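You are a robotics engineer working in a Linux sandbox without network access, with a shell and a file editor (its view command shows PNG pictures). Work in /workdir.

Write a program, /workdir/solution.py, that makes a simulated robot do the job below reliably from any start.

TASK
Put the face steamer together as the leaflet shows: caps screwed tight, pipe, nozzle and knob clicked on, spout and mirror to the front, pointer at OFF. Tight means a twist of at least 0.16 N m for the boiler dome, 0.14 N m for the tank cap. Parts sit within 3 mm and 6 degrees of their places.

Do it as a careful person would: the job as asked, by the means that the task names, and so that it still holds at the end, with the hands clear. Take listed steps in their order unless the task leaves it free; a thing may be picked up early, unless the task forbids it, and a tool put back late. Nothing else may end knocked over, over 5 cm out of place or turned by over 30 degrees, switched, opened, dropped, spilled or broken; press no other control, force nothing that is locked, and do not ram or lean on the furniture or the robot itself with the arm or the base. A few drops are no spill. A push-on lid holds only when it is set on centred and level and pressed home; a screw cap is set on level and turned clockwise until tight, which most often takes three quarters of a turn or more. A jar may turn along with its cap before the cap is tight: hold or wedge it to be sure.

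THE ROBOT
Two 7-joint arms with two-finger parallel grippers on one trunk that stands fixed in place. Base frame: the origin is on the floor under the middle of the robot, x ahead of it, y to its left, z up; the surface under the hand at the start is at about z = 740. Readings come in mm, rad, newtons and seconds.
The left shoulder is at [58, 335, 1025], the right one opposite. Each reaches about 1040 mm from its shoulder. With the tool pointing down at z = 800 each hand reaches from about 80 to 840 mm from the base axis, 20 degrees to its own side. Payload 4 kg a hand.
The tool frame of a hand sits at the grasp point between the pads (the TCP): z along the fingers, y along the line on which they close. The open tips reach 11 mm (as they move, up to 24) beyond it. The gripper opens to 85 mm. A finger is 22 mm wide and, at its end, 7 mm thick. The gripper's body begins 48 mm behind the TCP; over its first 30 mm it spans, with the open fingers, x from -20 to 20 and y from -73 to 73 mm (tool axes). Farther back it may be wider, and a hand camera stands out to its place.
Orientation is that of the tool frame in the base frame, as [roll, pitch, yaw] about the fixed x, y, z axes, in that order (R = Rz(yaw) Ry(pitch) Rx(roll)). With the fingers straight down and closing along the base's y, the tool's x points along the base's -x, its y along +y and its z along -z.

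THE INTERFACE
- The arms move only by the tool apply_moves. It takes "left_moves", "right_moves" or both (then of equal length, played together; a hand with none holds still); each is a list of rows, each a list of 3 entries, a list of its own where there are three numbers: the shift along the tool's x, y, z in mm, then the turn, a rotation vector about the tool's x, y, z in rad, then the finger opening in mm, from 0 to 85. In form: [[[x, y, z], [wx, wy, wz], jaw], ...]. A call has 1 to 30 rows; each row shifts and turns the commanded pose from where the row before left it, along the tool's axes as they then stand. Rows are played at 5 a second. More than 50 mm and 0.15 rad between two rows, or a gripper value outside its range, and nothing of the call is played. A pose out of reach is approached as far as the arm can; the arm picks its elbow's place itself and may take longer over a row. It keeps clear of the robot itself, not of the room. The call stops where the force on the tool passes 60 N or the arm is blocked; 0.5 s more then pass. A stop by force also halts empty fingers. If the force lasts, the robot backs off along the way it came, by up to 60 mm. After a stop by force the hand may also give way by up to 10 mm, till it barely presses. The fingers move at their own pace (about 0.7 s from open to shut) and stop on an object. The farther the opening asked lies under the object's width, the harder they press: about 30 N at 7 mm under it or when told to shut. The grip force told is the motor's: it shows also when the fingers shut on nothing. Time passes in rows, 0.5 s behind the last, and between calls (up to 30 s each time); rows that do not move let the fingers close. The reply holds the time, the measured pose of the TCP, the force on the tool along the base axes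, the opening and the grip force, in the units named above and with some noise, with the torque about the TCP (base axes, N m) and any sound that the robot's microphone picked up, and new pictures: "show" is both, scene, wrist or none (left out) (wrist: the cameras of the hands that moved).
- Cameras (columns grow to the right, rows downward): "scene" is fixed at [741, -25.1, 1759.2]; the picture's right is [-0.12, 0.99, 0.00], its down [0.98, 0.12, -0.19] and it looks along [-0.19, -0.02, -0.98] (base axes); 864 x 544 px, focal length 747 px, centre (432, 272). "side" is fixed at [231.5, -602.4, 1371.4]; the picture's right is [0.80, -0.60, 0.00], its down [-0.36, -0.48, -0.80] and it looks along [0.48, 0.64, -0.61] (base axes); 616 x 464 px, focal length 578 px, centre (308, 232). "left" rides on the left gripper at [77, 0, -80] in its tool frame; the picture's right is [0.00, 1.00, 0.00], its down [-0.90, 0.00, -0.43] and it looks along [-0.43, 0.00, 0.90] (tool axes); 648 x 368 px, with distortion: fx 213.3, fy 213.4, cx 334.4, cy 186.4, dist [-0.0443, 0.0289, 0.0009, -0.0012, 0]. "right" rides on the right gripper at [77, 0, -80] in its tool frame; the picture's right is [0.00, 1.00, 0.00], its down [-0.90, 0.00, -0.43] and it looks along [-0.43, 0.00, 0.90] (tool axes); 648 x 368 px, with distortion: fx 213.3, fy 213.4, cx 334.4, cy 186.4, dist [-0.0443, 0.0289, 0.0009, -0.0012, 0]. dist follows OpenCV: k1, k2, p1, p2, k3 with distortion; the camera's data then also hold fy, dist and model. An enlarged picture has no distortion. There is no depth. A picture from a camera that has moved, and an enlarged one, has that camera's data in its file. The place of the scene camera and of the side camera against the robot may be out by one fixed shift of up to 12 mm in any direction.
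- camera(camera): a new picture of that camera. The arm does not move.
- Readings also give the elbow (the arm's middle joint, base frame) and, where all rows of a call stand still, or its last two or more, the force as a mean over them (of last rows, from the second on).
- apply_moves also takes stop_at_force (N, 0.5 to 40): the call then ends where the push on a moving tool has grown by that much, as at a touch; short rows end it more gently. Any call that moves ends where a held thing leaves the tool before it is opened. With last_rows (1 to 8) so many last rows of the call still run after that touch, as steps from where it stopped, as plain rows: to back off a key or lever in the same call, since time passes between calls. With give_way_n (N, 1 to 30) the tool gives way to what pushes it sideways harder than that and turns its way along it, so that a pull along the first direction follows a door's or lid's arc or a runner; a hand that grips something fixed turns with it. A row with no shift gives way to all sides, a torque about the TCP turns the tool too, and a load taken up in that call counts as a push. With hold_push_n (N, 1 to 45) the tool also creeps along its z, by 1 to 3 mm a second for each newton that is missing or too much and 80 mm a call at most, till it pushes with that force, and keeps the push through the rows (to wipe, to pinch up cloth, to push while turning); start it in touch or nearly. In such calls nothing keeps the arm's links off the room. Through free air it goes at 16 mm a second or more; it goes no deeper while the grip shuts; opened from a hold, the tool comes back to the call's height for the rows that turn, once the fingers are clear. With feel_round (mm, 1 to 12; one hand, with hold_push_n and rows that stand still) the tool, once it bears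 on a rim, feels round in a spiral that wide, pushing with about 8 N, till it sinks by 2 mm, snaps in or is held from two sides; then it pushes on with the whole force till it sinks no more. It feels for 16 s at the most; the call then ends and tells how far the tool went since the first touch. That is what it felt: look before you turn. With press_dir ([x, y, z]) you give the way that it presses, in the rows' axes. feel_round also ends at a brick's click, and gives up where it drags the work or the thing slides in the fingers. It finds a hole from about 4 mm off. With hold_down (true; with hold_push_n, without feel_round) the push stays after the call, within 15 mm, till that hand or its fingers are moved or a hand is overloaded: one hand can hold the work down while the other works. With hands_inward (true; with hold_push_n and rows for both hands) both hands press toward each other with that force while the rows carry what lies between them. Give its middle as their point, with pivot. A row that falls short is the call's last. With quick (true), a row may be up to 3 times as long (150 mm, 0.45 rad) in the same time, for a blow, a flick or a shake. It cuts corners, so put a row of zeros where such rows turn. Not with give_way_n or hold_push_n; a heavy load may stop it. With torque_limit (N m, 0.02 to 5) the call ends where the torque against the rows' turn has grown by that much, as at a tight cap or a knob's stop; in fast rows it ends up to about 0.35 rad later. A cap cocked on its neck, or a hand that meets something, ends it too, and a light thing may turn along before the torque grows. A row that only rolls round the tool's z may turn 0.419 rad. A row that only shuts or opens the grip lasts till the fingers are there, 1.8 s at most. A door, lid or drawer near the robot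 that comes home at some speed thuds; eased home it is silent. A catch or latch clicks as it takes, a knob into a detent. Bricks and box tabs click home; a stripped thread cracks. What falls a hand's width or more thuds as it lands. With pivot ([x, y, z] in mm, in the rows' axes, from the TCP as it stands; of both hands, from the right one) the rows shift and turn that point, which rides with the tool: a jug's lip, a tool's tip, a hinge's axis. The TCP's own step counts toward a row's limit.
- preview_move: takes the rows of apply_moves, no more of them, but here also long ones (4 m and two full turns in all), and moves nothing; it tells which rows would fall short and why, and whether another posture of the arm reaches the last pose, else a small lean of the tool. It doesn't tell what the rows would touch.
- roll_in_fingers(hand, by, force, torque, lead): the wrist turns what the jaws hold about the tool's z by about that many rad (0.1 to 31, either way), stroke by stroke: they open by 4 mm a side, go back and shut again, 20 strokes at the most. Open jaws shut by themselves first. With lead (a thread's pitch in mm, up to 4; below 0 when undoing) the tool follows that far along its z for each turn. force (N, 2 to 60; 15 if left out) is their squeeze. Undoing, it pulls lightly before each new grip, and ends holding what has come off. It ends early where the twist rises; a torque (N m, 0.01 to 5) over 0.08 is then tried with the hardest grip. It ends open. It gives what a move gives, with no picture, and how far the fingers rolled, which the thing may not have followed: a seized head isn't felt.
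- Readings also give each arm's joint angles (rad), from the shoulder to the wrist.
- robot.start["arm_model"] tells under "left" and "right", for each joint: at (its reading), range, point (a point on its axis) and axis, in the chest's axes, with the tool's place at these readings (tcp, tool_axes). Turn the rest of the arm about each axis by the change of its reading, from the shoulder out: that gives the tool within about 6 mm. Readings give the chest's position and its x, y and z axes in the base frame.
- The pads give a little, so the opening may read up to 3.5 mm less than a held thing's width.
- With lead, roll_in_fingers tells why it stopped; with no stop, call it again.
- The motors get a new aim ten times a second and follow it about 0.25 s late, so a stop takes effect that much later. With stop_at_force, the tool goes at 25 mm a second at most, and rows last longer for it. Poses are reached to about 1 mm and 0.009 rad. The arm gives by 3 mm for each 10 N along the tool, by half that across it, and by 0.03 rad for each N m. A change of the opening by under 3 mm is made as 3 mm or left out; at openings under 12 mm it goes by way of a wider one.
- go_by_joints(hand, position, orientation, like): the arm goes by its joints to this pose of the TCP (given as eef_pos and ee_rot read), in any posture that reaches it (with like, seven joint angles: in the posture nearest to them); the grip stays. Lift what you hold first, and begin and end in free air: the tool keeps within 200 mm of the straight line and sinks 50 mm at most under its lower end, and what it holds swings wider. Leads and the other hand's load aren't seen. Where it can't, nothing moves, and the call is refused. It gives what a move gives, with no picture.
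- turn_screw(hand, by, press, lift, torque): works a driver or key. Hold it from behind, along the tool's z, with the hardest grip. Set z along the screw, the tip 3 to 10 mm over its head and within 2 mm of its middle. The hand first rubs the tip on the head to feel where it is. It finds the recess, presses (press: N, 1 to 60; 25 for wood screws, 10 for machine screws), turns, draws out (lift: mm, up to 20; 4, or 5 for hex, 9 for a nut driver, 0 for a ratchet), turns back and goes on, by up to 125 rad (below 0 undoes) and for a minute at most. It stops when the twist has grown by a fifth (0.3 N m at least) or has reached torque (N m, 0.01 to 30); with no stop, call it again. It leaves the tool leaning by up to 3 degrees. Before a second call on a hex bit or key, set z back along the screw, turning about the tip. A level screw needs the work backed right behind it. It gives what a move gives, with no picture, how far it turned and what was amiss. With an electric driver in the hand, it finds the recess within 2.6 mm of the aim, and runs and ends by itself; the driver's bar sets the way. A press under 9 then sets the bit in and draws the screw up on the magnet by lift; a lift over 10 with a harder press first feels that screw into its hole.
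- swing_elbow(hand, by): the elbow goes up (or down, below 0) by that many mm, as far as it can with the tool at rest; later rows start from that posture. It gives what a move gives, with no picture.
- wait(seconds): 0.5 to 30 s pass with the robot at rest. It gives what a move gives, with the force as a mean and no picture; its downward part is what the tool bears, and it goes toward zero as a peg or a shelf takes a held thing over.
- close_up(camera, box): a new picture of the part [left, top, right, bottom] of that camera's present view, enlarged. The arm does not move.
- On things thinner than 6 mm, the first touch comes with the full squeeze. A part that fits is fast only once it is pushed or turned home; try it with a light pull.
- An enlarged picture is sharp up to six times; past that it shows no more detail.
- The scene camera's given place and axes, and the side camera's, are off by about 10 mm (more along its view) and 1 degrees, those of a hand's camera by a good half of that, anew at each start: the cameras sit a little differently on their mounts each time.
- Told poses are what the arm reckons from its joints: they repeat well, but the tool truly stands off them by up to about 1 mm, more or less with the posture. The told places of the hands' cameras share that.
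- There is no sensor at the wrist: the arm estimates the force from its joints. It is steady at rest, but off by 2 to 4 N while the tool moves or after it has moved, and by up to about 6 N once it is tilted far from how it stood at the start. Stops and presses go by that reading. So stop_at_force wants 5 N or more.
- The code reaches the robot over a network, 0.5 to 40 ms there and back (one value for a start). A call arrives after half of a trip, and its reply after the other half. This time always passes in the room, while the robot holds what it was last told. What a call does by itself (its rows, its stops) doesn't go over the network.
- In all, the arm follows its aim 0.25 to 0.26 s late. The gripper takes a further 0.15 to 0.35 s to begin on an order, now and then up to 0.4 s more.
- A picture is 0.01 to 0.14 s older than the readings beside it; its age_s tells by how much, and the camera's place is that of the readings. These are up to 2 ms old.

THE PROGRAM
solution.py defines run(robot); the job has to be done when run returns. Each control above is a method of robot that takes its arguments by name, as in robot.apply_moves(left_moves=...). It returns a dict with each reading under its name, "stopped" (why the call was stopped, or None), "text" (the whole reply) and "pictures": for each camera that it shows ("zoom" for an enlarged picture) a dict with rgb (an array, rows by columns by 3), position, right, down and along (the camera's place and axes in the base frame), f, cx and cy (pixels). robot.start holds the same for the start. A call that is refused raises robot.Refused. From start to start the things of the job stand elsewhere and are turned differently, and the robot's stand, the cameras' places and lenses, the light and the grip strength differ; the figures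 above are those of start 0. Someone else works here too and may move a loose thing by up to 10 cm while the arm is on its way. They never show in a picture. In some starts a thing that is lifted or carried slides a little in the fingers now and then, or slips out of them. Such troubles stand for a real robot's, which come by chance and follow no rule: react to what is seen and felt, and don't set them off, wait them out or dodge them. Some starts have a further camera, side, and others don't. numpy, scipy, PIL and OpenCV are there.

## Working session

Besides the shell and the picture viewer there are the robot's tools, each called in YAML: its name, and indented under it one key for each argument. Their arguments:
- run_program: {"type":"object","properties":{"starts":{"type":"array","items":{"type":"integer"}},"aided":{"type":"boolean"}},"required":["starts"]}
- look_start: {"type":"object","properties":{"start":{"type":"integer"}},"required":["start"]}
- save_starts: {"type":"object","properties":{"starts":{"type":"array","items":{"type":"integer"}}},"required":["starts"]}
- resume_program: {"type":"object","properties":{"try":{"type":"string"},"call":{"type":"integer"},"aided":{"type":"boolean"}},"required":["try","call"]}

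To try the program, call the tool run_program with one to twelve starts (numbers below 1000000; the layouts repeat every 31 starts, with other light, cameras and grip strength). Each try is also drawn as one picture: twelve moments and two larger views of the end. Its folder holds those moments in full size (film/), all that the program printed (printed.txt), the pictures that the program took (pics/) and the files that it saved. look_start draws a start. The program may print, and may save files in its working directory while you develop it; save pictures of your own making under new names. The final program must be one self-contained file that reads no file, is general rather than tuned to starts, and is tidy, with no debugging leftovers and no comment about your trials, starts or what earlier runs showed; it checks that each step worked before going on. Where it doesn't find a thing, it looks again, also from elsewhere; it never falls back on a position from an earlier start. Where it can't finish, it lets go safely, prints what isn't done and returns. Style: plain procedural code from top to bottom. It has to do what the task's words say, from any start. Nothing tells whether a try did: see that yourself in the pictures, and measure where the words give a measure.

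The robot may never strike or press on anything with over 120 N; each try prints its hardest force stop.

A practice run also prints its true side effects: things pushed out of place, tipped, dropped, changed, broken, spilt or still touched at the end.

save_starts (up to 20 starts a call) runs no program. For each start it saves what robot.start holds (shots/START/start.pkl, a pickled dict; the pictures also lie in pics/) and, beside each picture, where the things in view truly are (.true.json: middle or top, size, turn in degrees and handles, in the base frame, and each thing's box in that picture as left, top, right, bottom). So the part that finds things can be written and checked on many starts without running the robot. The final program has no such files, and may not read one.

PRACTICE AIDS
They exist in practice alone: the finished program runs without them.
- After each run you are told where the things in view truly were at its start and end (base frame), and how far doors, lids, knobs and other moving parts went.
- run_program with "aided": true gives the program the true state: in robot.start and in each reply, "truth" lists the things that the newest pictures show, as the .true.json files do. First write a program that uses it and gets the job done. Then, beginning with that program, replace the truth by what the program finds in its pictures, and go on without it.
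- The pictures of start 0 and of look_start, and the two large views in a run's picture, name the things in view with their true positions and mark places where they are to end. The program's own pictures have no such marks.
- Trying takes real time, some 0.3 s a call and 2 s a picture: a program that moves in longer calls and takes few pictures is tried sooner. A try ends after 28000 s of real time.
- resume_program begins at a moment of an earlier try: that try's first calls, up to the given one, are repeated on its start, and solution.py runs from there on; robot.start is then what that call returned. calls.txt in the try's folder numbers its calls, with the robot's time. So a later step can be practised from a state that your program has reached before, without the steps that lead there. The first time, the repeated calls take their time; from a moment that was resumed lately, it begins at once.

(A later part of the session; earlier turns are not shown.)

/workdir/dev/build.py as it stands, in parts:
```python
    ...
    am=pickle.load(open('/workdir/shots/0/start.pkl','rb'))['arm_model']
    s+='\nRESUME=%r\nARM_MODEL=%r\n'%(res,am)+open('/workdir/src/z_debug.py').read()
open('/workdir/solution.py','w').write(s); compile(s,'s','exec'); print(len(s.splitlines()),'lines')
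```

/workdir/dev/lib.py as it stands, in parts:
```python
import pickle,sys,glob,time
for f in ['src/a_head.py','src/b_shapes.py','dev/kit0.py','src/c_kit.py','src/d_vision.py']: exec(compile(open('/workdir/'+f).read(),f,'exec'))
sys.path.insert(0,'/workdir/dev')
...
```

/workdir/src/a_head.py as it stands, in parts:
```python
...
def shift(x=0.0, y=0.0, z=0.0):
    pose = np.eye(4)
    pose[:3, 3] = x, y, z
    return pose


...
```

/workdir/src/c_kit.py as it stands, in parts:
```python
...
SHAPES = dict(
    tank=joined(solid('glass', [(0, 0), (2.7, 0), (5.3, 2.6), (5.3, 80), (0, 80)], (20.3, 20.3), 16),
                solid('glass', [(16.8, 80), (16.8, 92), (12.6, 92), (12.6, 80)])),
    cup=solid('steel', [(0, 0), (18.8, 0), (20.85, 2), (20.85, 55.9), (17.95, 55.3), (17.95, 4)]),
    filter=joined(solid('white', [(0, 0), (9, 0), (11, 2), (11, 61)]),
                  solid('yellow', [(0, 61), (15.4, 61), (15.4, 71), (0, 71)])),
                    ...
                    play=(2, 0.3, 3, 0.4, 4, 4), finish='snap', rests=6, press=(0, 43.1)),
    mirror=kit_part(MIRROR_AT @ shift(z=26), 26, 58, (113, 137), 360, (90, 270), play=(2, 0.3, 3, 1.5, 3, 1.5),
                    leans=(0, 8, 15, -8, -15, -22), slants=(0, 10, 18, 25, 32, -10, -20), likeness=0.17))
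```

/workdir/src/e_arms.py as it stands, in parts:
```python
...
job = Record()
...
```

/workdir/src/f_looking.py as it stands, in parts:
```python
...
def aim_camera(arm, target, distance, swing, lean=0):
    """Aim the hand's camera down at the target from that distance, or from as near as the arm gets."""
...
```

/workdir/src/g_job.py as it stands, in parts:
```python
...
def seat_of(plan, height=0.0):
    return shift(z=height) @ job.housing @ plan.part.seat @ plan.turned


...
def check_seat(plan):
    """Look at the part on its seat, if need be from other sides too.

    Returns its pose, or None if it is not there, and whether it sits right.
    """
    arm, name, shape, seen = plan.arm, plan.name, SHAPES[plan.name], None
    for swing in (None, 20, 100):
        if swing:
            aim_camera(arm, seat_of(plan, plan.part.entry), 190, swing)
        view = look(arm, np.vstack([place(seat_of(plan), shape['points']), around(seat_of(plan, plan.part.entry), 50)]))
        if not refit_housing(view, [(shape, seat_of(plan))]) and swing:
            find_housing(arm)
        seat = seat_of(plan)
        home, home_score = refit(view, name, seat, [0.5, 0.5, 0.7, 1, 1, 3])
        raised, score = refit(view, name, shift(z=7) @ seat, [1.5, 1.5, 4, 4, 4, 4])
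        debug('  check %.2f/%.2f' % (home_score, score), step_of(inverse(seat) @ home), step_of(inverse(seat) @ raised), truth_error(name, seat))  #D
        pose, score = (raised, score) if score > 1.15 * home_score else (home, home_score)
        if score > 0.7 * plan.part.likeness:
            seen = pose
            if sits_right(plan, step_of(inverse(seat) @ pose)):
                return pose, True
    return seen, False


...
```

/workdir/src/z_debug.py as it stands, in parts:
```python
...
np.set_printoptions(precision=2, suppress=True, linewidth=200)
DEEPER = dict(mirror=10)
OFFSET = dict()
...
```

View /tmp/v.png

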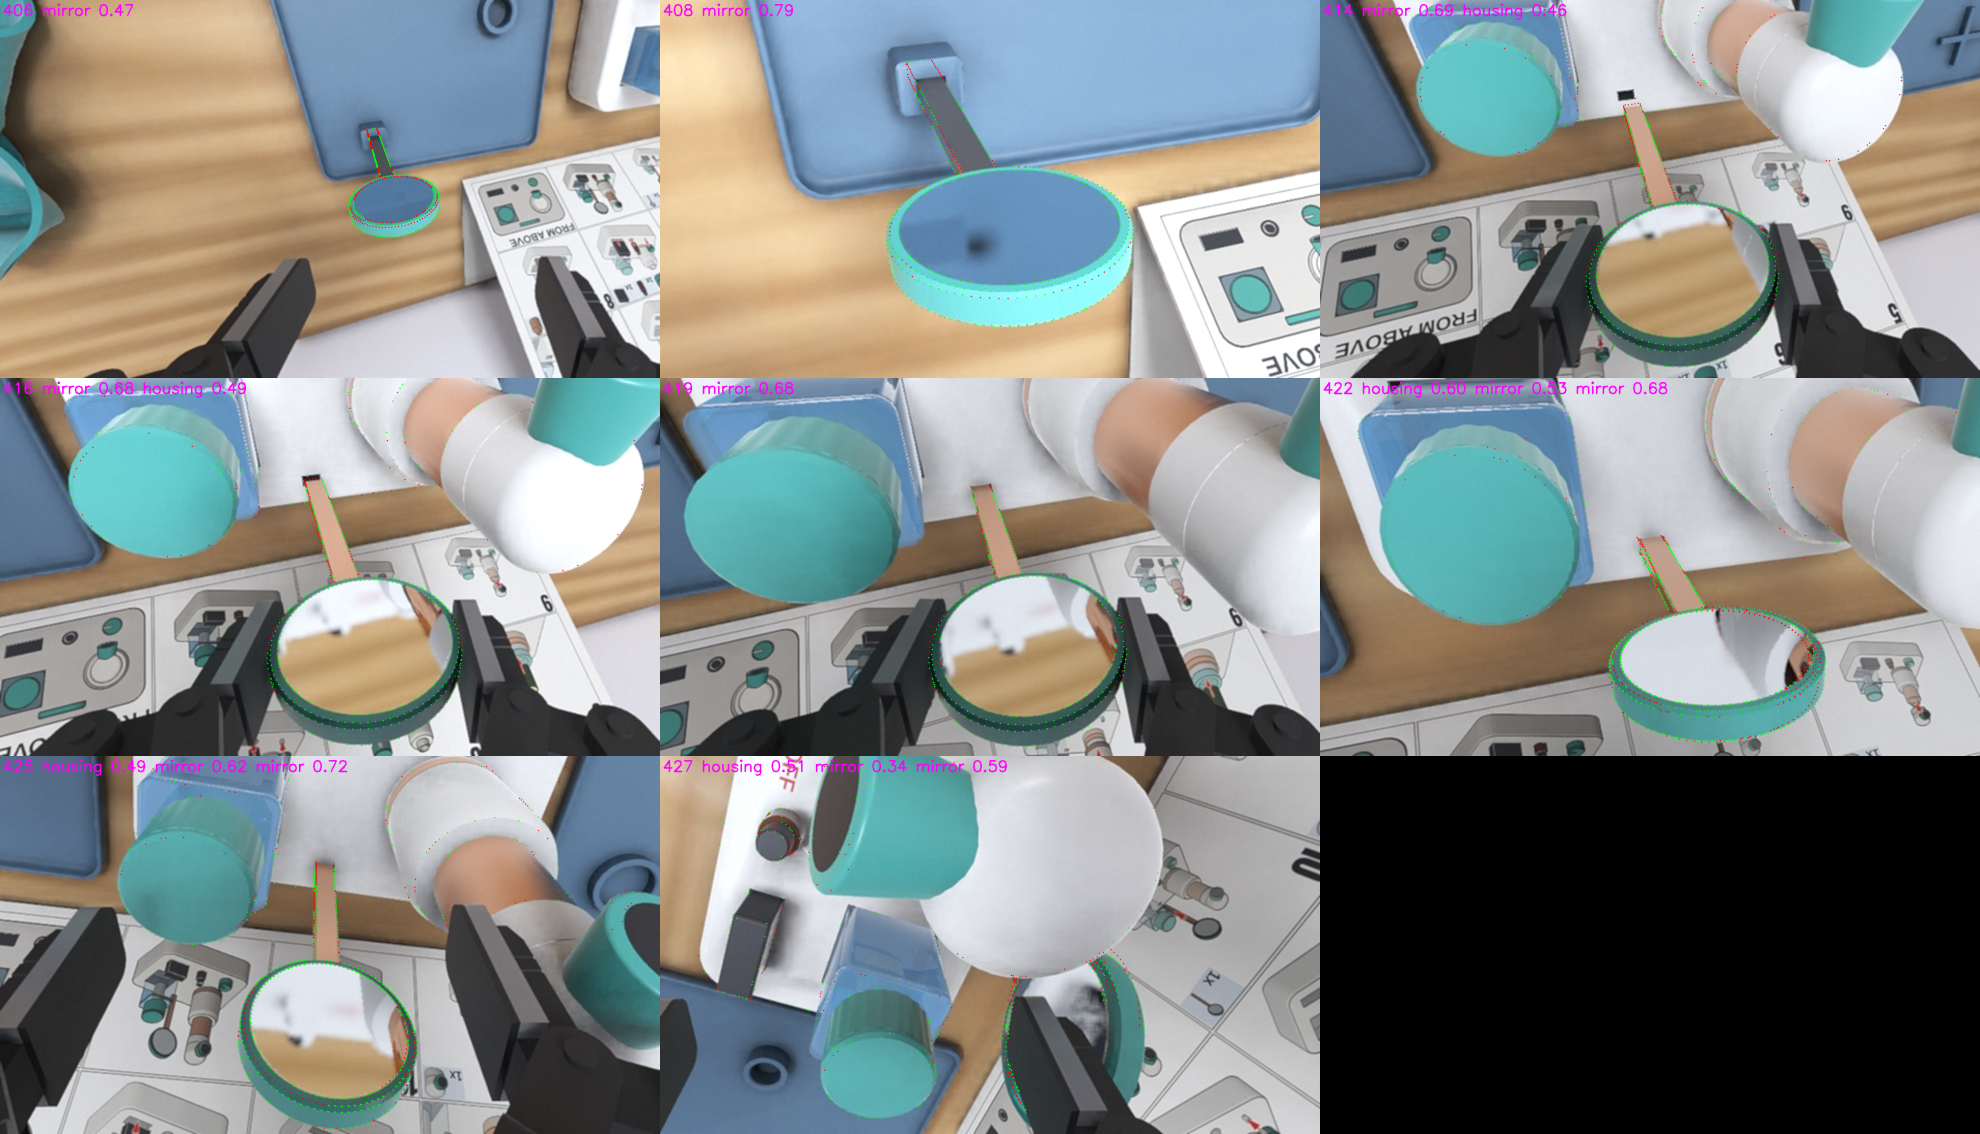

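```bash
cd /workdir; cat > dev/sub.py <<'E'
def sub(f,a,b,n=1):
    f='/workdir/src/'+f; s=open(f).read(); assert s.count(a)>=1,(f,a); assert n==0 or s.count(a)==n,(f,a,s.count(a)); open(f,'w').write(s.replace(a,b))
E
python3 - <<'E'
exec(open('dev/sub.py').read())
sub('c_kit.py',"MIRROR_AT @ shift(z=26), 26,","MIRROR_AT @ shift(z=32), 20,")
sub('z_debug.py',"DEEPER = dict(mirror=10)","DEEPER = dict()")
sub('g_job.py',"""    arm, name, shape, seen = plan.arm, plan.name, SHAPES[plan.name], None
    for swing in (None, 20, 100):
        if swing:
            aim_camera(arm, seat_of(plan, plan.part.entry), 190, swing)
""","""    arm, name, shape = plan.arm, plan.name, SHAPES[plan.name]
    seen, needed = None, 0.7 * plan.part.likeness
    for swing in (None, 20, 100):
        if swing:
            job.loose[name] = seat_of(plan, 10)
            aim_camera(arm, seat_of(plan, plan.part.entry), 230, swing)
            del job.loose[name]
""")
sub('g_job.py',"""        if score > 0.7 * plan.part.likeness:
            seen = pose
""","""        if score > needed:
            seen, needed = pose, max(needed, 0.85 * score)
""")
E
python3 dev/build.py
```

```text
1421 lines
```

run_program:
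  starts: [1,2,3,4]
  aided: true

```text
start 1: the program ran to its end; ended at 251 s after 103 calls; force stops 0; side effects: none; picture: runs/013_start1/film.png
truly, at the start (base frame, mm): steamer housing middle [644.0, 99.0, 772.0], turned -103.0 degrees; boiler cup middle [524.0, 302.0, 772.0], turned -92.0 degrees; sealing ring middle [723.0, 422.0, 755.0], turned -92.0 degrees; herb basket middle [719.0, 297.0, 759.0], turned -92.0 degrees; cucumber chunk middle [676.0, 358.0, 764.0], turned -92.0 degrees; water tank middle [519.0, -233.0, 790.0], turned -91.0 degrees; filter cartridge middle [621.0, -115.0, 779.0], turned -91.0 degrees; battery pack middle [619.0, -235.0, 772.0], turned -91.0 degrees; scent vial middle [570.0, -174.0, 768.0], turned -91.0 degrees; stem mirror middle [716.0, -241.0, 821.0], turned -91.0 degrees; boiler dome middle [533.0, 427.0, 783.0], turned -92.0 degrees; steam pipe middle [619.0, 294.0, 771.0], turned -92.0 degrees; nozzle head middle [630.0, 430.0, 769.0], turned -127.0 degrees; tank cap middle [521.0, -113.0, 758.0], turned -91.0 degrees; timer knob middle [716.0, -111.0, 753.0], turned -41.0 degrees; blue tank tray middle [615.0, -175.0, 752.0], turned -91.0 degrees
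truly, at the end (base frame, mm): steamer housing middle [644.0, 99.0, 772.0], turned -103.0 degrees; boiler cup middle [551.0, 190.0, 761.0], turned -14.0 degrees; sealing ring middle [723.0, 422.0, 755.0], turned -92.0 degrees; herb basket middle [719.0, 297.0, 759.0], turned -92.0 degrees; cucumber chunk middle [676.0, 358.0, 764.0], turned -92.0 degrees; water tank middle [519.0, -233.0, 790.0], turned -91.0 degrees; filter cartridge middle [621.0, -115.0, 779.0], turned -91.0 degrees; battery pack middle [619.0, -235.0, 772.0], turned -91.0 degrees; scent vial middle [570.0, -174.0, 768.0], turned -91.0 degrees; stem mirror middle [716.0, -241.0, 821.0], turned -91.0 degrees; boiler dome middle [533.0, 427.0, 783.0], turned -92.0 degrees; steam pipe middle [619.0, 294.0, 771.0], turned -92.0 degrees; nozzle head middle [630.0, 430.0, 769.0], turned -127.0 degrees; tank cap middle [521.0, -113.0, 758.0], turned -91.0 degrees; timer knob middle [716.0, -111.0, 753.0], turned -41.0 degrees; towel middle [622.0, -488.0, 761.0], its own corners [[533.0, -457.0, 743.0], [656.0, -532.0, 743.0], [766.0, -508.0, 743.0], [540.0, -420.0, 743.0]], 26% lying open
s [-33.67  74.85   0.24  -0.04   0.01   3.11] [0.073, 0.763, -0.276, 1.265, 0.215, 1.141, 1.656]
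[79 178]    miss [-0.54  0.39  0.83  0.02  0.31 -0.26] [-0.199, 0.435, -0.675, 1.676, 0.321, 1.094, 2.616]
[86 200]    miss [ 0.09 -0.2   1.46  0.21  0.    0.09] [0.178, 0.695, -0.597, 1.206, 0.377, 1.353, 1.454]
[89 211]    miss [ 0.43 -0.04  0.46 -0.09  0.29  0.43] [0.176, 0.649, -0.469, 1.239, 0.281, 1.319, 1.518]
[91 217]    miss [ 0.25  0.21  0.16  0.09 -0.29 -0.41] [0.295, 0.428, -0.579, 1.63, 0.255, 1.159, 1.414]
[93 222]    miss [ 0.   -0.18  0.37  0.02  0.4   0.31] [0.044, 0.3, -0.442, 2.053, 0.646, 0.737, 1.656]
[96 230]    miss [-0.28  0.54 -1.23 -0.29  0.4   0.09] [0.11, 0.386, -0.77, 2.014, 0.801, 0.833, 1.527]
Stopped: the cup was not found. Not fitted: cup, tank, filter, ring, basket, cucumber, dome, cap, knob, vial, battery, pipe, nozzle, mirror
[103 251] end real 406 cpu 61

start 2: the program ran to its end; ended at 644 s after 347 calls; force stops 0; side effects: none; picture: runs/013_start2/film.png
truly, at the start (base frame, mm): steamer housing middle [593.0, 50.0, 772.0], turned -92.0 degrees; boiler cup middle [515.0, 267.0, 772.0], turned -92.0 degrees; sealing ring middle [715.0, 383.0, 755.0], turned -92.0 degrees; herb basket middle [710.0, 259.0, 759.0], turned -92.0 degrees; cucumber chunk middle [667.0, 320.0, 764.0], turned -92.0 degrees; water tank middle [511.0, -258.0, 790.0], turned -90.0 degrees; filter cartridge middle [611.0, -138.0, 779.0], turned -90.0 degrees; battery pack middle [611.0, -258.0, 772.0], turned -90.0 degrees; scent vial middle [561.0, -198.0, 768.0], turned -90.0 degrees; stem mirror middle [708.0, -262.0, 821.0], turned -90.0 degrees; boiler dome middle [525.0, 392.0, 783.0], turned -92.0 degrees; steam pipe middle [610.0, 258.0, 771.0], turned -92.0 degrees; nozzle head middle [622.0, 393.0, 769.0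], turned -127.0 degrees; tank cap middle [511.0, -138.0, 758.0], turned -90.0 degrees; timer knob middle [706.0, -132.0, 753.0], turned -40.0 degrees; blue tank tray middle [606.0, -198.0, 752.0], turned -90.0 degrees
truly, at the end (base frame, mm): steamer housing middle [593.0, 50.0, 772.0], turned -92.0 degrees; boiler cup middle [610.0, 101.0, 794.0], turned -105.0 degrees; sealing ring middle [610.0, 101.0, 808.0], turned -122.0 degrees; herb basket middle [609.0, 101.0, 817.0], turned -105.0 degrees; cucumber chunk middle [609.0, 101.0, 826.0], turned -114.0 degrees; water tank middle [613.0, -6.0, 818.0], turned -93.0 degrees; filter cartridge middle [612.0, -6.0, 839.0], turned -81.0 degrees; battery pack middle [545.0, -8.0, 794.0], turned -92.0 degrees; scent vial middle [547.0, 52.0, 796.0], turned -62.0 degrees; stem mirror middle [650.0, 45.0, 849.0], turned -92.0 degrees; boiler dome middle [610.0, 101.0, 832.0], turned 56.0 degrees; steam pipe middle [610.0, 101.0, 882.0], turned -105.0 degrees; nozzle head middle [600.0, 102.0, 920.0], turned -92.0 degrees; tank cap middle [613.0, -6.0, 866.0], turned 97.0 degrees; timer knob middle [545.0, 110.0, 801.0], turned -92.0 degrees; blue boiler tray middle [617.0, 323.0, 746.0], turned -92.0 degrees
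 held 0.68 [ 0.12  0.8  -0.01 -0.11  0.3  -0.12]
[339 630]   held 0.68 [ 0.2   0.8  -0.1  -0.14  0.37 -0.12]
[339 630]        chose 0.68 w 56.80 true-est [ 0.8 -1.5  0.5] tilt 0/1 yaw 0
[339 630]   housing 0.65 [-1.51  0.58  0.02 -0.01 -0.   -0.02]
[341 631]   held 0.67 [ 0.27 -0.4   0.05 -0.11  0.01 -0.02]
[341 631]   held 0.67 [ 0.32 -0.4   0.01 -0.11  0.03 -0.04]
[341 631]        chose 0.67 w 56.80 true-est [ 0.6 -0.8  0.5] tilt 0/0 yaw 0
[341 631]   housing 0.65 [ 0.14  0.09 -0.05 -0.01  0.01  0.  ]
[342 632]   aim [ 0.18  0.55 25.62  0.27 -0.11 -0.04]
[343 635]   down [ 0.76 -0.35 -0.48  0.04 -0.05 -0.1 ] [-2.0, -0.8, 0.2]
[346 638]   housing 0.57 [-0.11  0.01 -0.36 -0.02  0.02  0.06]
[346 638]   check 0.58/0.60 [ 0.54 -0.55 -0.27  2.39 -0.05  0.06] [ 1.25 -0.67 -0.2   2.36 -0.37  0.04] true-est [-3.2 -1.9  0. ] tilt 3/0 yaw 0
The mirror is in place.
[347 644] end real 1021 cpu 58

start 3: the program ran to its end; ended at 712 s after 389 calls; force stops 0; side effects: none; picture: runs/013_start3/film.png
truly, at the start (base frame, mm): steamer housing middle [680.0, 0.0, 772.0], turned -76.0 degrees; boiler cup middle [562.0, 215.0, 772.0], turned -89.0 degrees; sealing ring middle [754.0, 345.0, 755.0], turned -89.0 degrees; herb basket middle [757.0, 220.0, 759.0], turned -89.0 degrees; cucumber chunk middle [710.0, 279.0, 764.0], turned -89.0 degrees; water tank middle [555.0, -328.0, 790.0], turned -97.0 degrees; filter cartridge middle [670.0, -222.0, 779.0], turned -97.0 degrees; battery pack middle [655.0, -341.0, 772.0], turned -97.0 degrees; scent vial middle [613.0, -275.0, 768.0], turned -97.0 degrees; stem mirror middle [750.0, -358.0, 821.0], turned -97.0 degrees; boiler dome middle [564.0, 340.0, 783.0], turned -89.0 degrees; steam pipe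 middle [657.0, 213.0, 771.0], turned -89.0 degrees; nozzle head middle [661.0, 348.0, 769.0], turned -124.0 degrees; tank cap middle [571.0, -209.0, 758.0], turned -97.0 degrees; timer knob middle [765.0, -229.0, 753.0], turned -47.0 degrees; blue tank tray middle [657.0, -280.0, 752.0], turned -97.0 degrees
truly, at the end (base frame, mm): steamer housing middle [679.0, 0.0, 772.0], turned -77.0 degrees; boiler cup middle [681.0, 54.0, 794.0], turned -96.0 degrees; sealing ring middle [681.0, 54.0, 808.0], turned -117.0 degrees; herb basket middle [681.0, 54.0, 817.0], turned -106.0 degrees; cucumber chunk middle [682.0, 54.0, 826.0], turned -102.0 degrees; water tank middle [712.0, -49.0, 818.0], turned -78.0 degrees; filter cartridge middle [712.0, -47.0, 839.0], turned -86.0 degrees; battery pack middle [647.0, -69.0, 794.0], turned -77.0 degrees; scent vial middle [634.0, -11.0, 796.0], turned -75.0 degrees; stem mirror middle [740.0, 12.0, 849.0], turned -77.0 degrees; boiler dome middle [682.0, 54.0, 832.0], turned 64.0 degrees; steam pipe middle [682.0, 54.0, 882.0], turned -95.0 degrees; nozzle head middle [673.0, 51.0, 921.0], turned -77.0 degrees; tank cap middle [712.0, -49.0, 866.0], turned 85.0 degrees; timer knob middle [617.0, 45.0, 801.0], turned -78.0 degrees; blue tank tray middle [657.0, -280.0, 752.0], turned -97.0 degrees
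]   held 0.63 [-0.08  0.17  0.01  0.15 -0.58  0.15]
[381 697]   held 0.65 [-0.05  0.23  0.13  0.03 -0.13 -0.25]
[381 697]        chose 0.65 w 57.50 true-est [ 0.1  0.2 -0.3] tilt 0/0 yaw 0
[381 697]   housing 0.45 [ 1.01  0.08  0.53 -0.01  0.   -0.12]
[383 699]   held 0.62 [ 0.01 -0.45  0.11  0.12 -0.21  0.76]
[383 699]   held 0.63 [-0.2  -0.45  0.24  0.16 -0.42  0.76]
[383 699]        chose 0.63 w 57.50 true-est [0.1 0.2 0.3] tilt 0/0 yaw -1
[383 699]   housing 0.52 [ 0.47 -0.08  0.48 -0.    0.01 -0.05]
[384 700]   aim [ 0.51  0.43 25.14  0.23 -0.15  0.02]
[385 702]   down [ 0.27  0.7  -0.16  0.23 -0.16 -0.09] [1.0, -1.9, 0.5]
[388 705]   housing 0.51 [-0.38 -0.3  -0.1  -0.01  0.    0.01]
[388 705]   check 0.57/0.52 [ 0.22 -0.71 -0.18 -2.27  0.01  0.23] [ 0.4  -1.45 -0.33 -2.66 -0.11  0.19] true-est [ 2.5  1.  -0.4] tilt 3/0 yaw 0
The mirror is in place.
[389 712] end real 1145 cpu 58

start 4: the program ran to its end; ended at 753 s after 365 calls; force stops 0; side effects: none; picture: runs/013_start4/film.png
truly, at the start (base frame, mm): steamer housing middle [645.0, -48.0, 772.0], turned -81.0 degrees; boiler cup middle [568.0, 150.0, 772.0], turned -91.0 degrees; sealing ring middle [765.0, 272.0, 755.0], turned -91.0 degrees; herb basket middle [763.0, 147.0, 759.0], turned -91.0 degrees; cucumber chunk middle [719.0, 208.0, 764.0], turned -91.0 degrees; water tank middle [569.0, -386.0, 790.0], turned -92.0 degrees; filter cartridge middle [672.0, -269.0, 779.0], turned -92.0 degrees; battery pack middle [669.0, -389.0, 772.0], turned -92.0 degrees; scent vial middle [620.0, -328.0, 768.0], turned -92.0 degrees; stem mirror middle [765.0, -397.0, 821.0], turned -92.0 degrees; boiler dome middle [575.0, 275.0, 783.0], turned -91.0 degrees; steam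 pipe middle [663.0, 144.0, 771.0], turned -91.0 degrees; nozzle head middle [672.0, 279.0, 769.0], turned -126.0 degrees; tank cap middle [572.0, -266.0, 758.0], turned -92.0 degrees; timer knob middle [767.0, -267.0, 753.0], turned -42.0 degrees
truly, at the end (base frame, mm): steamer housing middle [640.0, -46.0, 772.0], turned -89.0 degrees; boiler cup middle [654.0, 6.0, 794.0], turned -110.0 degrees; sealing ring middle [654.0, 6.0, 808.0], turned -111.0 degrees; herb basket middle [653.0, 6.0, 817.0], turned -109.0 degrees; cucumber chunk middle [653.0, 7.0, 826.0], turned -120.0 degrees; water tank middle [664.0, -101.0, 818.0], turned 1.0 degrees; filter cartridge middle [664.0, -100.0, 839.0], turned -90.0 degrees; battery pack middle [596.0, -107.0, 794.0], turned -89.0 degrees; scent vial middle [595.0, -47.0, 796.0], turned -60.0 degrees; stem mirror middle [765.0, -397.0, 821.0], turned -92.0 degrees; boiler dome middle [654.0, 6.0, 832.0], turned 60.0 degrees; steam pipe middle [654.0, 6.0, 882.0], turned -100.0 degrees; nozzle head middle [742.0, 243.0, 765.0], turned -57.0 degrees; tank cap middle [664.0, -101.0, 866.0], turned 99.0 degrees; timer knob middle [589.0, 11.0, 801.0], turned -89.0 degrees; blue tank tray middle [665.0, -329.0, 752.0], turned -92.0 degrees
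1  0.11  0.24] [0.175, 0.78, -0.501, 1.009, 0.346, 1.431, 1.527]
[345 682]    miss [-1.08  0.22  1.07  0.09  0.17 -0.1 ] [-0.024, 0.738, -0.469, 1.077, 0.311, 1.393, 1.534]
[346 682] found mirror 0.25 [ 771.91 -406.38  743.94] 83.87 true-est [-6.6  9.3  0.1] tilt 1/0 yaw -176
[348 695]    miss [-1.54  0.14 -0.82 -0.09  0.4  -0.14] [0.262, 0.819, -0.524, 0.934, 0.368, 1.471, 1.532]
[351 706]    miss [ 0.6  -0.76  0.97  0.26  0.29  0.13] [0.354, 0.564, -0.787, 1.506, 0.405, 1.246, 1.323]
[357 726]    miss [ 0.24 -0.19  1.35  0.14  0.29  0.45] [-0.066, 0.415, -0.625, 1.936, 0.761, 0.824, 1.6]
[360 737]    miss [ 0.38  0.42  1.41 -0.39 -0.11 -0.03] [0.188, 0.48, -0.67, 1.861, 0.812, 0.873, 1.6]
[363 747]    miss [ 1.17 -0.71 -0.26  0.02 -0.11 -0.2 ] [0.279, 0.305, -1.066, 2.21, 0.841, 0.852, 1.316]
Stopped: the nozzle was not found. Not fitted: nozzle, mirror
[365 753] end real 1154 cpu 83
```

```bash
cd /workdir; cut -c1-230 runs/013_start1/printed.txt | grep -v '^ *$' | sed -n '28,70p'; echo; cut -c1-230 runs/013_start4/printed.txt | grep -v '^ *$' | sed -n '/===== nozzle/,$p' | head -30
```

```text
[27 75] found mirror 0.37 [ 716.37 -240.91  743.9 ] -88.68 true-est [-0.7 -0.1  0.1] tilt 1/0 yaw -2
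[27 75] found knob 0.26 [ 715.75 -110.87  743.9 ] -49.64 true-est [ 0.2 -0.1 -0.1] tilt 0/0 yaw 9
[27 75] ===== cup real 122 cpu 26
[27 75] plan cup left cost 0.0 lean 0 spin 50 slant 0 turned 90 
[30 87] plan cup left cost 0.0 lean 0 spin 50 slant 0 turned 90 
[32 92]   hover 0.40 [ 0.31  0.12 -0.12 -0.01  0.02  0.  ] true-est [ 0.5 -0.6  0.1] tilt 0/0 yaw 0
[35 97]   grip 41.60 43.10 [ 0.37 -0.54  0.05  0.09 -0.13  0.12]
[37 100]    ! stopped in row 6 (left hand): the held thing left the tool
[37 100]    miss [ 13.22 121.95  10.84  -0.19   0.13  -7.5 ] [-0.017, 0.714, -0.337, 1.419, 0.253, 1.052, 1.991]
[40 104] found cup 0.39 [548.98 274.91 743.99] 0.00 true-est [ 1.  -0.9  0.1] tilt 0/0 yaw 0
[40 104] plan cup left cost 0.0 lean 0 spin 10 slant 0 turned 90 
[42 108] plan cup left cost 0.0 lean 0 spin 10 slant 0 turned 90 
[44 112]   hover 0.44 [ 0.18 -0.21 -0.01  0.    0.   -0.  ] true-est [ 0.7 -0.7 -0. ] tilt 0/0 yaw 0
[47 118]   grip 42.10 43.50 [-0.43  0.15 -0.16  0.03  0.12 -0.12]
[49 120]    ! stopped in row 1 (left hand): the held thing left the tool
[49 120]    miss [127.58 122.67  53.97   0.02  -0.01 -12.77] [-0.169, 0.717, -0.45, 1.625, 0.377, 0.888, 2.539]
[52 124] found cup 0.37 [547.64 277.48 744.  ] 0.00 true-est [ 1.4 -0.5  0. ] tilt 0/0 yaw 0
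[52 124] plan cup left cost 1.1 lean 0 spin 60 slant 0 turned 110 
[53 128]    miss [-0.53 -0.61 -0.67 -0.02 -0.11 -0.19] [-0.099, 0.6, -0.309, 1.702, 0.229, 0.873, 1.784]
[54 128] plan cup left cost 1.1 lean 0 spin 60 slant 0 turned 110 
[56 133]   hover 0.44 [ 0.09 -0.05  0.01 -0.01  0.01 -0.  ] true-est [ 1.  -0.2 -0.1] tilt 0/0 yaw 0
[59 138]   grip 42.10 44.20 [ 0.04 -0.61 -0.12 -0.04 -0.12 -0.19]
[60 140]    ! stopped in row 4 (left hand): the held thing left the tool
[62 142] plan cup left cost 1.1 lean 0 spin 60 slant 0 turned 110 
[64 144] plan cup left cost 1.1 lean 0 spin 60 slant 0 turned 110 
[66 148]   hover 0.46 [ 0.45  0.08 -0.15 -0.01  0.   -0.  ] true-est [ 0.7 -0.5 -0. ] tilt 0/0 yaw 0
[69 154]   grip 41.60 43.70 [-0.45 -0.33  0.32  0.03 -0.3   0.09]
[71 157]    ! stopped in row 6 (left hand): the held thing left the tool
[71 157]    miss [-33.67  74.85   0.24  -0.04   0.01   3.11] [0.073, 0.763, -0.276, 1.265, 0.215, 1.141, 1.656]
[79 178]    miss [-0.54  0.39  0.83  0.02  0.31 -0.26] [-0.199, 0.435, -0.675, 1.676, 0.321, 1.094, 2.616]
[86 200]    miss [ 0.09 -0.2   1.46  0.21  0.    0.09] [0.178, 0.695, -0.597, 1.206, 0.377, 1.353, 1.454]
[89 211]    miss [ 0.43 -0.04  0.46 -0.09  0.29  0.43] [0.176, 0.649, -0.469, 1.239, 0.281, 1.319, 1.518]
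[91 217]    miss [ 0.25  0.21  0.16  0.09 -0.29 -0.41] [0.295, 0.428, -0.579, 1.63, 0.255, 1.159, 1.414]
[93 222]    miss [ 0.   -0.18  0.37  0.02  0.4   0.31] [0.044, 0.3, -0.442, 2.053, 0.646, 0.737, 1.656]
[96 230]    miss [-0.28  0.54 -1.23 -0.29  0.4   0.09] [0.11, 0.386, -0.77, 2.014, 0.801, 0.833, 1.527]
Stopped: the cup was not found. Not fitted: cup, tank, filter, ring, basket, cucumber, dome, cap, knob, vial, battery, pipe, nozzle, mirror
[103 251] end real 406 cpu 61

[318 606] ===== nozzle real 991 cpu 57
[318 606] plan nozzle left cost 6.7 lean -12 spin -114 slant 0 turned 0 
[320 612] plan nozzle left cost 6.7 lean -12 spin -114 slant 0 turned 0 
[322 615]   hover 0.66 [ 0.02 -0.04 -0.17 -0.01 -0.    0.15] true-est [ 0.  -0.1  0.4] tilt 0/0 yaw -0
[325 621]   grip 41.60 33.30 [ 0.67 -0.23 -0.08 -0.13 -0.13  0.23]
[327 625]    ! stopped in row 8 (left hand): the held thing left the tool
[327 625]    miss [ -57.56 -139.28   64.68   -4.33    0.28   19.47] [0.187, 0.768, -0.086, 1.237, -0.058, 0.955, 0.534]
[333 642]    miss [ 0.75  0.71  0.31  0.09 -0.09 -0.09] [-0.384, 0.511, -0.675, 1.564, 0.368, 1.14, 2.604]
[342 672]    miss [ 1.63  0.34  0.88 -0.21  0.11  0.24] [0.175, 0.78, -0.501, 1.009, 0.346, 1.431, 1.527]
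[345 682]    miss [-1.08  0.22  1.07  0.09  0.17 -0.1 ] [-0.024, 0.738, -0.469, 1.077, 0.311, 1.393, 1.534]
[346 682] found mirror 0.25 [ 771.91 -406.38  743.94] 83.87 true-est [-6.6  9.3  0.1] tilt 1/0 yaw -176
[348 695]    miss [-1.54  0.14 -0.82 -0.09  0.4  -0.14] [0.262, 0.819, -0.524, 0.934, 0.368, 1.471, 1.532]
[351 706]    miss [ 0.6  -0.76  0.97  0.26  0.29  0.13] [0.354, 0.564, -0.787, 1.506, 0.405, 1.246, 1.323]
[357 726]    miss [ 0.24 -0.19  1.35  0.14  0.29  0.45] [-0.066, 0.415, -0.625, 1.936, 0.761, 0.824, 1.6]
[360 737]    miss [ 0.38  0.42  1.41 -0.39 -0.11 -0.03] [0.188, 0.48, -0.67, 1.861, 0.812, 0.873, 1.6]
[363 747]    miss [ 1.17 -0.71 -0.26  0.02 -0.11 -0.2 ] [0.279, 0.305, -1.066, 2.21, 0.841, 0.852, 1.316]
Stopped: the nozzle was not found. Not fitted: nozzle, mirror
[365 753] end real 1154 cpu 83
```

```bash
cd /workdir; for s in 2 3 4; do echo == $s; cut -c1-200 runs/013_start$s/printed.txt | grep 'stroke\|twist\|stopped' | grep -v "changed by as much"; done
```

```text
== 2
[152 288]   stroke (-49, 175) turned 49 z 4.6 [-0.19, -0.13, 0.05] [-0.9, 1.7, 3.0] 59.60
[154 290]      twist 0.00 [-0.16, -0.22, 0.05] [-1.1, 1.6, 0.3] yaw -173.0 [610.0, 101.0, 836.0] housing -92.0 [593.0, 50.0, 772.0]
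[157 303]   stroke (-49, 175) turned 224 z 3.4 [0.44, -0.59, -0.01] [-4.7, -0.7, 3.9] 58.80
[159 305]      twist -0.04 [-0.26, -0.36, 0.03] [-1.8, 1.5, -0.1] yaw 12.0 [610.0, 101.0, 835.0] housing -92.0 [593.0, 50.0, 772.0]
[162 320]   stroke (-49, 175) turned 399 z -1.1 [0.4, -0.42, -0.03] [-3.3, -0.3, 3.1] 59.60
[164 321]      twist -0.05 [-0.19, -0.22, 0.02] [-0.7, 1.3, -0.3] yaw -163.0 [610.0, 101.0, 833.0] housing -92.0 [593.0, 50.0, 772.0]
[167 334]    ! stopped in row 19 (left hand): the torque grew by the amount asked
[167 334]   stroke (-49, 175) turned 527 z -1.4 [-0.15, -0.16, -0.11] [-1.7, 1.1, 0.5] 60.00
[169 335]      twist -0.11 [-0.17, -0.18, 0.0] [-1.2, 1.7, 0.1] yaw 69.0 [610.0, 101.0, 832.0] housing -92.0 [593.0, 50.0, 772.0]
[172 339]   stroke (-49, 175) turned 541 z -0.5 [-0.14, -0.23, 0.27] [0.6, 2.5, -0.8] 59.60
[174 340]      twist 0.28 [-0.01, -0.2, -0.01] [-1.1, 0.2, -0.3] yaw 56.0 [610.0, 101.0, 832.0] housing -92.0 [593.0, 50.0, 772.0]
[193 380]   stroke (-175, 28) turned 175 z 2.9 [0.13, 0.02, 0.23] [-1.5, -3.8, 2.1] 44.00
[195 382]      twist 0.03 [0.26, 0.02, 0.2] [0.1, -0.9, -2.6] yaw 103.0 [613.0, -5.0, 869.0] housing -92.0 [593.0, 50.0, 772.0]
[198 390]    ! stopped in row 3 (right hand): the torque grew by the amount asked
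[198 390]   stroke (-175, 28) turned 183 z -0.2 [-0.03, 0.17, 0.28] [0.0, -0.1, -1.7] 43.60
[200 391]      twist 0.00 [-0.05, 0.15, 0.28] [0.2, 0.0, -1.9] yaw 94.0 [613.0, -6.0, 869.0] housing -92.0 [593.0, 50.0, 772.0]
[203 396]   stroke (-175, 28) turned 197 z 2.0 [-0.03, 0.1, 0.05] [-0.4, -0.8, 0.6] 43.60
[205 397]      twist -0.03 [-0.11, 0.11, 0.08] [-0.6, 0.4, -3.3] yaw 80.0 [613.0, -5.0, 869.0] housing -92.0 [593.0, 50.0, 772.0]
[208 406]   stroke (-175, 28) turned 372 z 1.5 [-0.06, -0.06, 0.18] [-1.6, -3.4, 3.6] 44.40
[210 408]      twist 0.08 [0.1, -0.01, 0.1] [-0.2, -0.9, -0.8] yaw -95.0 [613.0, -6.0, 868.0] housing -92.0 [593.0, 50.0, 772.0]
[213 422]    ! stopped in row 25 (right hand): the torque grew by the amount asked
[213 422]   stroke (-175, 28) turned 540 z -2.0 [-0.1, -0.37, -0.04] [-1.0, 0.1, -1.7] 44.80
[215 422]      twist -0.02 [-0.1, -0.16, -0.02] [-1.3, 0.2, -2.7] yaw 99.0 [613.0, -6.0, 866.0] housing -92.0 [593.0, 50.0, 772.0]
[218 426]    ! stopped in row 3 (right hand): the torque grew by the amount asked
[218 426]   stroke (-175, 28) turned 547 z -1.3 [-0.13, -0.22, 0.07] [0.1, -0.2, -0.2] 44.80
[220 428]      twist -0.07 [-0.05, -0.19, 0.14] [-0.9, 0.1, -1.5] yaw 102.0 [613.0, -6.0, 866.0] housing -92.0 [593.0, 50.0, 772.0]
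[223 432]   stroke (-175, 28) turned 561 z -1.3 [0.05, -0.32, 0.72] [-1.5, -3.0, -1.3] 44.80
[225 433]      twist 0.63 [0.01, -0.34, 0.09] [-0.9, 0.0, -1.5] yaw 97.0 [613.0, -6.0, 866.0] housing -92.0 [593.0, 50.0, 772.0]
== 3
[175 322]   stroke (-56, 175) turned 56 z 4.1 [0.14, 0.14, 0.14] [-0.2, -4.0, 3.3] 59.20
[177 324]      twist 0.02 [0.08, 0.02, 0.12] [-0.8, -1.1, 0.7] yaw -171.0 [683.0, 54.0, 836.0] housing -76.0 [680.0, 0.0, 772.0]
[180 339]   stroke (-56, 175) turned 231 z 1.7 [0.14, 0.19, 0.07] [0.8, -4.9, 3.0] 59.20
[182 341]      twist 0.08 [0.04, 0.13, -0.01] [0.6, -0.7, 0.4] yaw 14.0 [683.0, 54.0, 834.0] housing -76.0 [680.0, 0.0, 772.0]
[185 354]   stroke (-56, 175) turned 406 z -0.9 [-0.15, 0.24, 0.04] [-0.1, -4.2, 2.7] 60.10
[187 355]      twist 0.09 [-0.06, 0.04, -0.05] [-0.1, -0.9, 0.5] yaw -160.0 [683.0, 54.0, 833.0] housing -76.0 [680.0, 0.0, 772.0]
[190 368]    ! stopped in row 20 (left hand): the torque grew by the amount asked
[190 368]   stroke (-56, 175) turned 542 z -1.2 [-0.16, 0.03, -0.29] [1.3, -2.2, 0.6] 59.60
[192 369]      twist -0.18 [-0.11, 0.36, -0.11] [1.1, -0.6, -0.1] yaw 67.0 [683.0, 54.0, 832.0] housing -76.0 [680.0, 0.0, 772.0]
[195 374]   stroke (-56, 175) turned 556 z 0.2 [-0.46, 0.12, 0.61] [3.1, -0.7, 1.6] 58.80
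[197 376]      twist 0.68 [-0.27, 0.15, -0.07] [0.1, -1.1, -0.2] yaw 64.0 [682.0, 54.0, 832.0] housing -77.0 [679.0, 0.0, 772.0]
[216 414]   stroke (-63, 14) turned 63 z 4.4 [0.11, 0.36, -0.1] [2.6, -3.4, 3.0] 44.30
[218 415]      twist -0.01 [0.04, 0.2, -0.09] [1.3, -0.5, 1.0] yaw -157.0 [712.0, -49.0, 870.0] housing -77.0 [679.0, 0.0, 772.0]
[221 423]   stroke (-63, 14) turned 140 z 3.2 [0.01, 0.11, 0.07] [1.2, -3.5, 2.8] 44.70
[223 424]      twist 0.08 [0.05, 0.06, -0.01] [0.6, -1.6, 0.5] yaw 126.0 [713.0, -49.0, 870.0] housing -77.0 [679.0, 0.0, 772.0]
[226 432]   stroke (-63, 14) turned 217 z 2.2 [0.09, 0.04, 0.04] [1.2, -3.7, 2.9] 44.10
[228 433]      twist 0.15 [0.43, 0.22, -0.11] [1.0, -2.8, 0.4] yaw 49.0 [713.0, -49.0, 869.0] housing -77.0 [679.0, 0.0, 772.0]
[231 444]   stroke (-63, 14) turned 294 z 2.0 [0.16, 0.34, 0.04] [1.1, -4.7, 3.4] 44.70
[233 445]      twist 0.04 [0.27, 0.14, 0.0] [0.5, -2.0, -0.4] yaw -28.0 [713.0, -49.0, 868.0] housing -77.0 [679.0, 0.0, 772.0]
[236 454]   stroke (-63, 14) turned 371 z 1.3 [0.16, -0.09, 0.06] [0.1, -1.5, 4.0] 44.10
[238 455]      twist 0.05 [0.13, 0.0, 0.01] [0.7, -1.2, 1.6] yaw -104.0 [713.0, -49.0, 868.0] housing -77.0 [679.0, 0.0, 772.0]
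[241 464]   stroke (-63, 14) turned 448 z -0.5 [-0.31, 0.41, -0.34] [2.7, -0.9, 1.3] 44.70
[243 465]      twist -0.30 [-0.29, 0.14, -0.04] [1.3, 0.2, -0.4] yaw 179.0 [713.0, -49.0, 867.0] housing -77.0 [679.0, 0.0, 772.0]
[246 472]   stroke (-63, 14) turned 525 z -0.6 [-0.04, 0.43, -0.02] [3.1, -1.9, 2.5] 44.10
[248 474]      twist 0.20 [0.13, 0.42, -0.22] [2.9, -1.2, 0.2] yaw 102.0 [713.0, -49.0, 867.0] housing -77.0 [679.0, 0.0, 772.0]
[251 480]    ! stopped in row 4 (right hand): the torque grew by the amount asked
[251 480]   stroke (-63, 14) turned 544 z -0.3 [0.2, 0.24, -0.09] [2.5, -1.9, 1.2] 44.70
[253 481]      twist -0.01 [0.19, 0.32, -0.08] [2.0, -2.0, 0.6] yaw 86.0 [712.0, -49.0, 866.0] housing -77.0 [679.0, 0.0, 772.0]
[256 486]   stroke (-63, 14) turned 558 z -0.4 [0.01, 0.18, 0.06] [1.3, -1.0, -0.7] 44.10
[258 487]      twist 0.13 [-0.01, 0.17, -0.07] [1.9, -0.8, -1.3] yaw 84.0 [713.0, -49.0, 866.0] housing -77.0 [679.0, 0.0, 772.0]
[261 492]    ! stopped in row 2 (right hand): the torque grew by the amount asked
[261 492]   stroke (-63, 14) turned 560 z -0.5 [0.16, 0.48, -0.17] [1.3, -1.6, -0.4] 43.70
[263 493]      twist -0.12 [-0.01, 0.25, -0.05] [1.6, -1.3, 0.0] yaw 88.0 [713.0, -49.0, 866.0] housing -77.0 [679.0, 0.0, 772.0]
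[266 497]   stroke (-63, 14) turned 574 z -1.3 [-0.04, 0.24, 0.67] [1.8, -3.5, 0.5] 44.10
[268 498]      twist 0.62 [0.15, 0.47, 0.05] [3.0, -1.8, -0.2] yaw 84.0 [712.0, -49.0, 866.0] housing -78.0 [679.0, 0.0, 772.0]
== 4
[172 326]   stroke (-56, 175) turned 56 z 3.2 [-0.25, 0.17, 0.13] [1.4, 1.7, 5.8] 59.60
[174 328]      twist 0.03 [-0.26, 0.15, 0.1] [1.2, 1.5, 1.8] yaw -168.0 [651.0, 6.0, 836.0] housing -80.0 [645.0, -48.0, 772.0]
[177 341]   stroke (-56, 175) turned 231 z -1.0 [-0.17, 0.0, 0.05] [-3.5, 1.3, 3.7] 60.00
[179 343]      twist 0.03 [-0.15, 0.07, 0.02] [0.7, -0.2, 0.3] yaw 16.0 [651.0, 6.0, 834.0] housing -81.0 [645.0, -48.0, 772.0]
[182 360]   stroke (-56, 175) turned 406 z -1.5 [0.25, 0.2, 0.06] [-4.0, 1.1, 4.9] 60.00
[184 361]      twist 0.00 [0.05, 0.11, 0.06] [1.3, -0.8, 0.4] yaw -159.0 [651.0, 6.0, 833.0] housing -81.0 [645.0, -48.0, 772.0]
[187 374]    ! stopped in row 21 (left hand): the torque grew by the amount asked
[187 374]   stroke (-56, 175) turned 543 z -3.1 [-0.08, -0.13, -0.19] [0.6, -1.0, 1.6] 58.90
[189 375]      twist -0.19 [-0.11, -0.08, 0.0] [-0.1, -0.1, 1.8] yaw 68.0 [653.0, 6.0, 832.0] housing -81.0 [646.0, -47.0, 772.0]
[192 380]   stroke (-56, 175) turned 557 z -2.0 [-0.08, 0.0, 0.69] [3.2, -1.0, 0.8] 60.00
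[194 381]      twist 0.58 [-0.19, -0.06, 0.11] [0.1, 0.3, 0.4] yaw 60.0 [654.0, 6.0, 832.0] housing -89.0 [640.0, -46.0, 772.0]
[216 423]   stroke (-175, 56) turned 175 z 3.0 [-0.07, 0.18, 0.0] [-0.3, 0.7, 3.8] 43.90
[218 424]      twist 0.02 [0.0, 0.18, -0.02] [1.2, 0.4, -0.2] yaw 105.0 [664.0, -100.0, 869.0] housing -89.0 [640.0, -46.0, 772.0]
[221 441]   stroke (-175, 56) turned 350 z -2.1 [0.2, 0.28, -0.01] [-1.1, 0.8, 1.9] 44.40
[223 442]      twist 0.01 [0.24, 0.05, -0.02] [0.5, -1.6, -0.6] yaw -71.0 [664.0, -101.0, 868.0] housing -89.0 [640.0, -46.0, 772.0]
[226 456]   stroke (-175, 56) turned 525 z -1.1 [0.23, 0.27, 0.18] [0.6, -2.1, 2.0] 44.90
[228 457]      twist 0.15 [0.23, 0.16, 0.03] [0.9, -1.3, -0.4] yaw 115.0 [663.0, -101.0, 867.0] housing -89.0 [640.0, -46.0, 772.0]
[231 466]    ! stopped in row 3 (right hand): the torque grew by the amount asked
[231 466]   stroke (-175, 56) turned 535 z -0.9 [0.22, -0.2, -0.09] [-1.0, -0.8, 0.2] 44.90
[233 467]      twist -0.12 [0.22, -0.22, 0.03] [-0.8, -0.9, -0.4] yaw 106.0 [663.0, -101.0, 866.0] housing -89.0 [640.0, -46.0, 772.0]
[236 471]   stroke (-175, 56) turned 549 z -1.4 [0.2, -0.01, 0.38] [0.6, -4.0, 0.0] 44.40
[238 472]      twist 0.47 [0.27, -0.14, -0.09] [-0.3, -1.4, -1.0] yaw 99.0 [664.0, -101.0, 866.0] housing -89.0 [640.0, -46.0, 772.0]
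[327 625]    ! stopped in row 8 (left hand): the held thing left the tool
```

```bash
cd /workdir; for s in 2 3 4; do echo == $s; cut -c1-200 runs/013_start$s/printed.txt | grep -v "miss\|stroke\|twist\|found\|housing 0" | awk '/=====/{n=$4} /held/{ if (($5+0)*($5+0)>2 || ($6+0)*($6+0)>2 || ($7+0)*($7+0)>2|| ($8+0)*($8+0)>2) print n,$0} /stopped|missing|pushed/{print n,$0}' | grep -v torque; done; sed -n '/===== cup/,/===== tank/p' runs/011_start1/printed.txt | cut -c1-200
```

```text
== 2
filter [74 159]   held 0.68 [ 0.78  0.35 -3.22  0.04 -0.7   0.  ]
ring [100 204]    ! stopped in row 11 (left hand): the force on the tool changed by as much as was asked
cucumber [130 250]   held 0.47 [ 1.46  0.2  -0.39  0.32  1.97 -0.01]
knob [247 471]    ! heard: snap | stopped in row 12 (right hand): the force on the tool changed by as much as was asked
nozzle [320 594]    ! stopped in row 7 (left hand): the force on the tool changed by as much as was asked
== 3
tank [61 144]    ! stopped in row 5 (right hand): the force on the tool changed by as much as was asked
tank [66 149]    ! stopped in row 6 (right hand): the force on the tool changed by as much as was asked
tank [72 155]    ! stopped in row 5 (right hand): the force on the tool changed by as much as was asked
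tank [75 159]    ! stopped in row 4 (right hand): the force on the tool changed by as much as was asked
tank [78 162]    ! stopped in row 5 (right hand): the force on the tool changed by as much as was asked
tank [81 166]    ! stopped in row 5 (right hand): the force on the tool changed by as much as was asked
nozzle [362 659]    ! stopped in row 7 (left hand): the force on the tool changed by as much as was asked
== 4
tank [61 156]    ! stopped in row 4 (right hand): the force on the tool changed by as much as was asked
tank [66 161]    ! stopped in row 5 (right hand): the force on the tool changed by as much as was asked
tank [72 167]    ! stopped in row 5 (right hand): the force on the tool changed by as much as was asked
tank [75 171]    ! stopped in row 4 (right hand): the force on the tool changed by as much as was asked
tank [78 174]    ! stopped in row 4 (right hand): the force on the tool changed by as much as was asked
cucumber [150 289]   held 0.48 [ 1.8  -0.81 -0.29 -0.38  1.53  0.01]
dome [197 383]   housing pushed? 0.13 0.16 [-1.73 -3.98 -0.01 -0.    0.   -2.97]
dome [200 387]   housing pushed? 0.10 0.54 [-3.4  -4.83 -0.    0.    0.   -7.43]
knob [259 508]    ! heard: snap | stopped in row 12 (right hand): the force on the tool changed by as much as was asked
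nozzle [327 625]    ! stopped in row 8 (left hand): the held thing left the tool
nozzle [327 625]    ! stopped in row 8 (left hand): the held thing left the tool
[27 74] ===== cup real 124 cpu 25
[27 74] plan cup left cost 0.0 lean 0 spin 50 turned 90 
[30 85] missing cup 0.00
[30 85] missing nozzle 0.19
[30 85] found cup 0.31 [562.34 355.18 743.85] -0.00 true-est [ 0.7 -1.2  0.2] tilt 0/0 yaw 0
[30 85] plan cup left cost 0.0 lean 0 spin 60 turned 80 
[32 90] found nozzle 0.30 [636.94 424.79 743.91] -128.35 true-est [ 0.9 -1.   0.2] tilt 0/0 yaw 1
[32 90] plan cup left cost 0.0 lean 0 spin 60 turned 80 
[34 94]   hover 0.38 [ 0.09  0.08  0.25  0.01 -0.   -0.  ] true-est [ 0.9 -1.  -0.1] tilt 0/0 yaw 0
[37 99]   grip 41.60 43.80 [ 0.15 -1.   -0.26  0.09 -0.1   0.09]
[39 104]    miss [ 0.05  1.01 -0.59  0.23 -0.19  0.02] [0.159, 0.939, -0.339, 0.929, 0.283, 1.306, 2.054]
[40 104]   held 0.46/0.55 [-0.1   0.63 -0.04  0.57  0.94  0.  ] [-0.69  0.94  0.2   0.18  0.16  0.  ] w 41.60
[40 104]        true-est [ 0.7 -0.2 -0. ] tilt 0/0 yaw 0
[40 104]   housing 0.78 [ 0.03 -1.41  0.37 -0.01  0.01 -0.08]
[42 106]   held 0.62/0.63 [-0.07  0.37  0.02 -0.03 -0.01 -0.  ] [-0.14  0.36  0.1  -0.02 -0.04 -0.  ] w 41.60
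[42 106]        true-est [ 1.6 -1.1 -0.5] tilt 0/0 yaw 0
[42 106]   housing 0.75 [ 0.1  -0.24  0.14 -0.01  0.01 -0.02]
[43 107]   aim [ 0.16 -0.25 42.4  -0.01 -0.09  0.08]
[44 110]   down [ 0.37  0.21 -0.09 -0.02  0.24 -0.32] [-0.1, 0.4, 2.2]
[47 112]   housing 0.77 [-0.05  0.04 -0.29 -0.02 -0.01 -0.02]
[47 112]   check 0.43/0.42 [ 0.14  0.13  0.51  0.08 -0.12  0.  ] [ 0.22  0.1   0.85  0.28 -0.28  0.  ] true-est [ 1.5 -0.3  0. ] tilt 0/0 yaw 0
The cup is in place.
[47 112] ===== tank real 184 cpu 30
```

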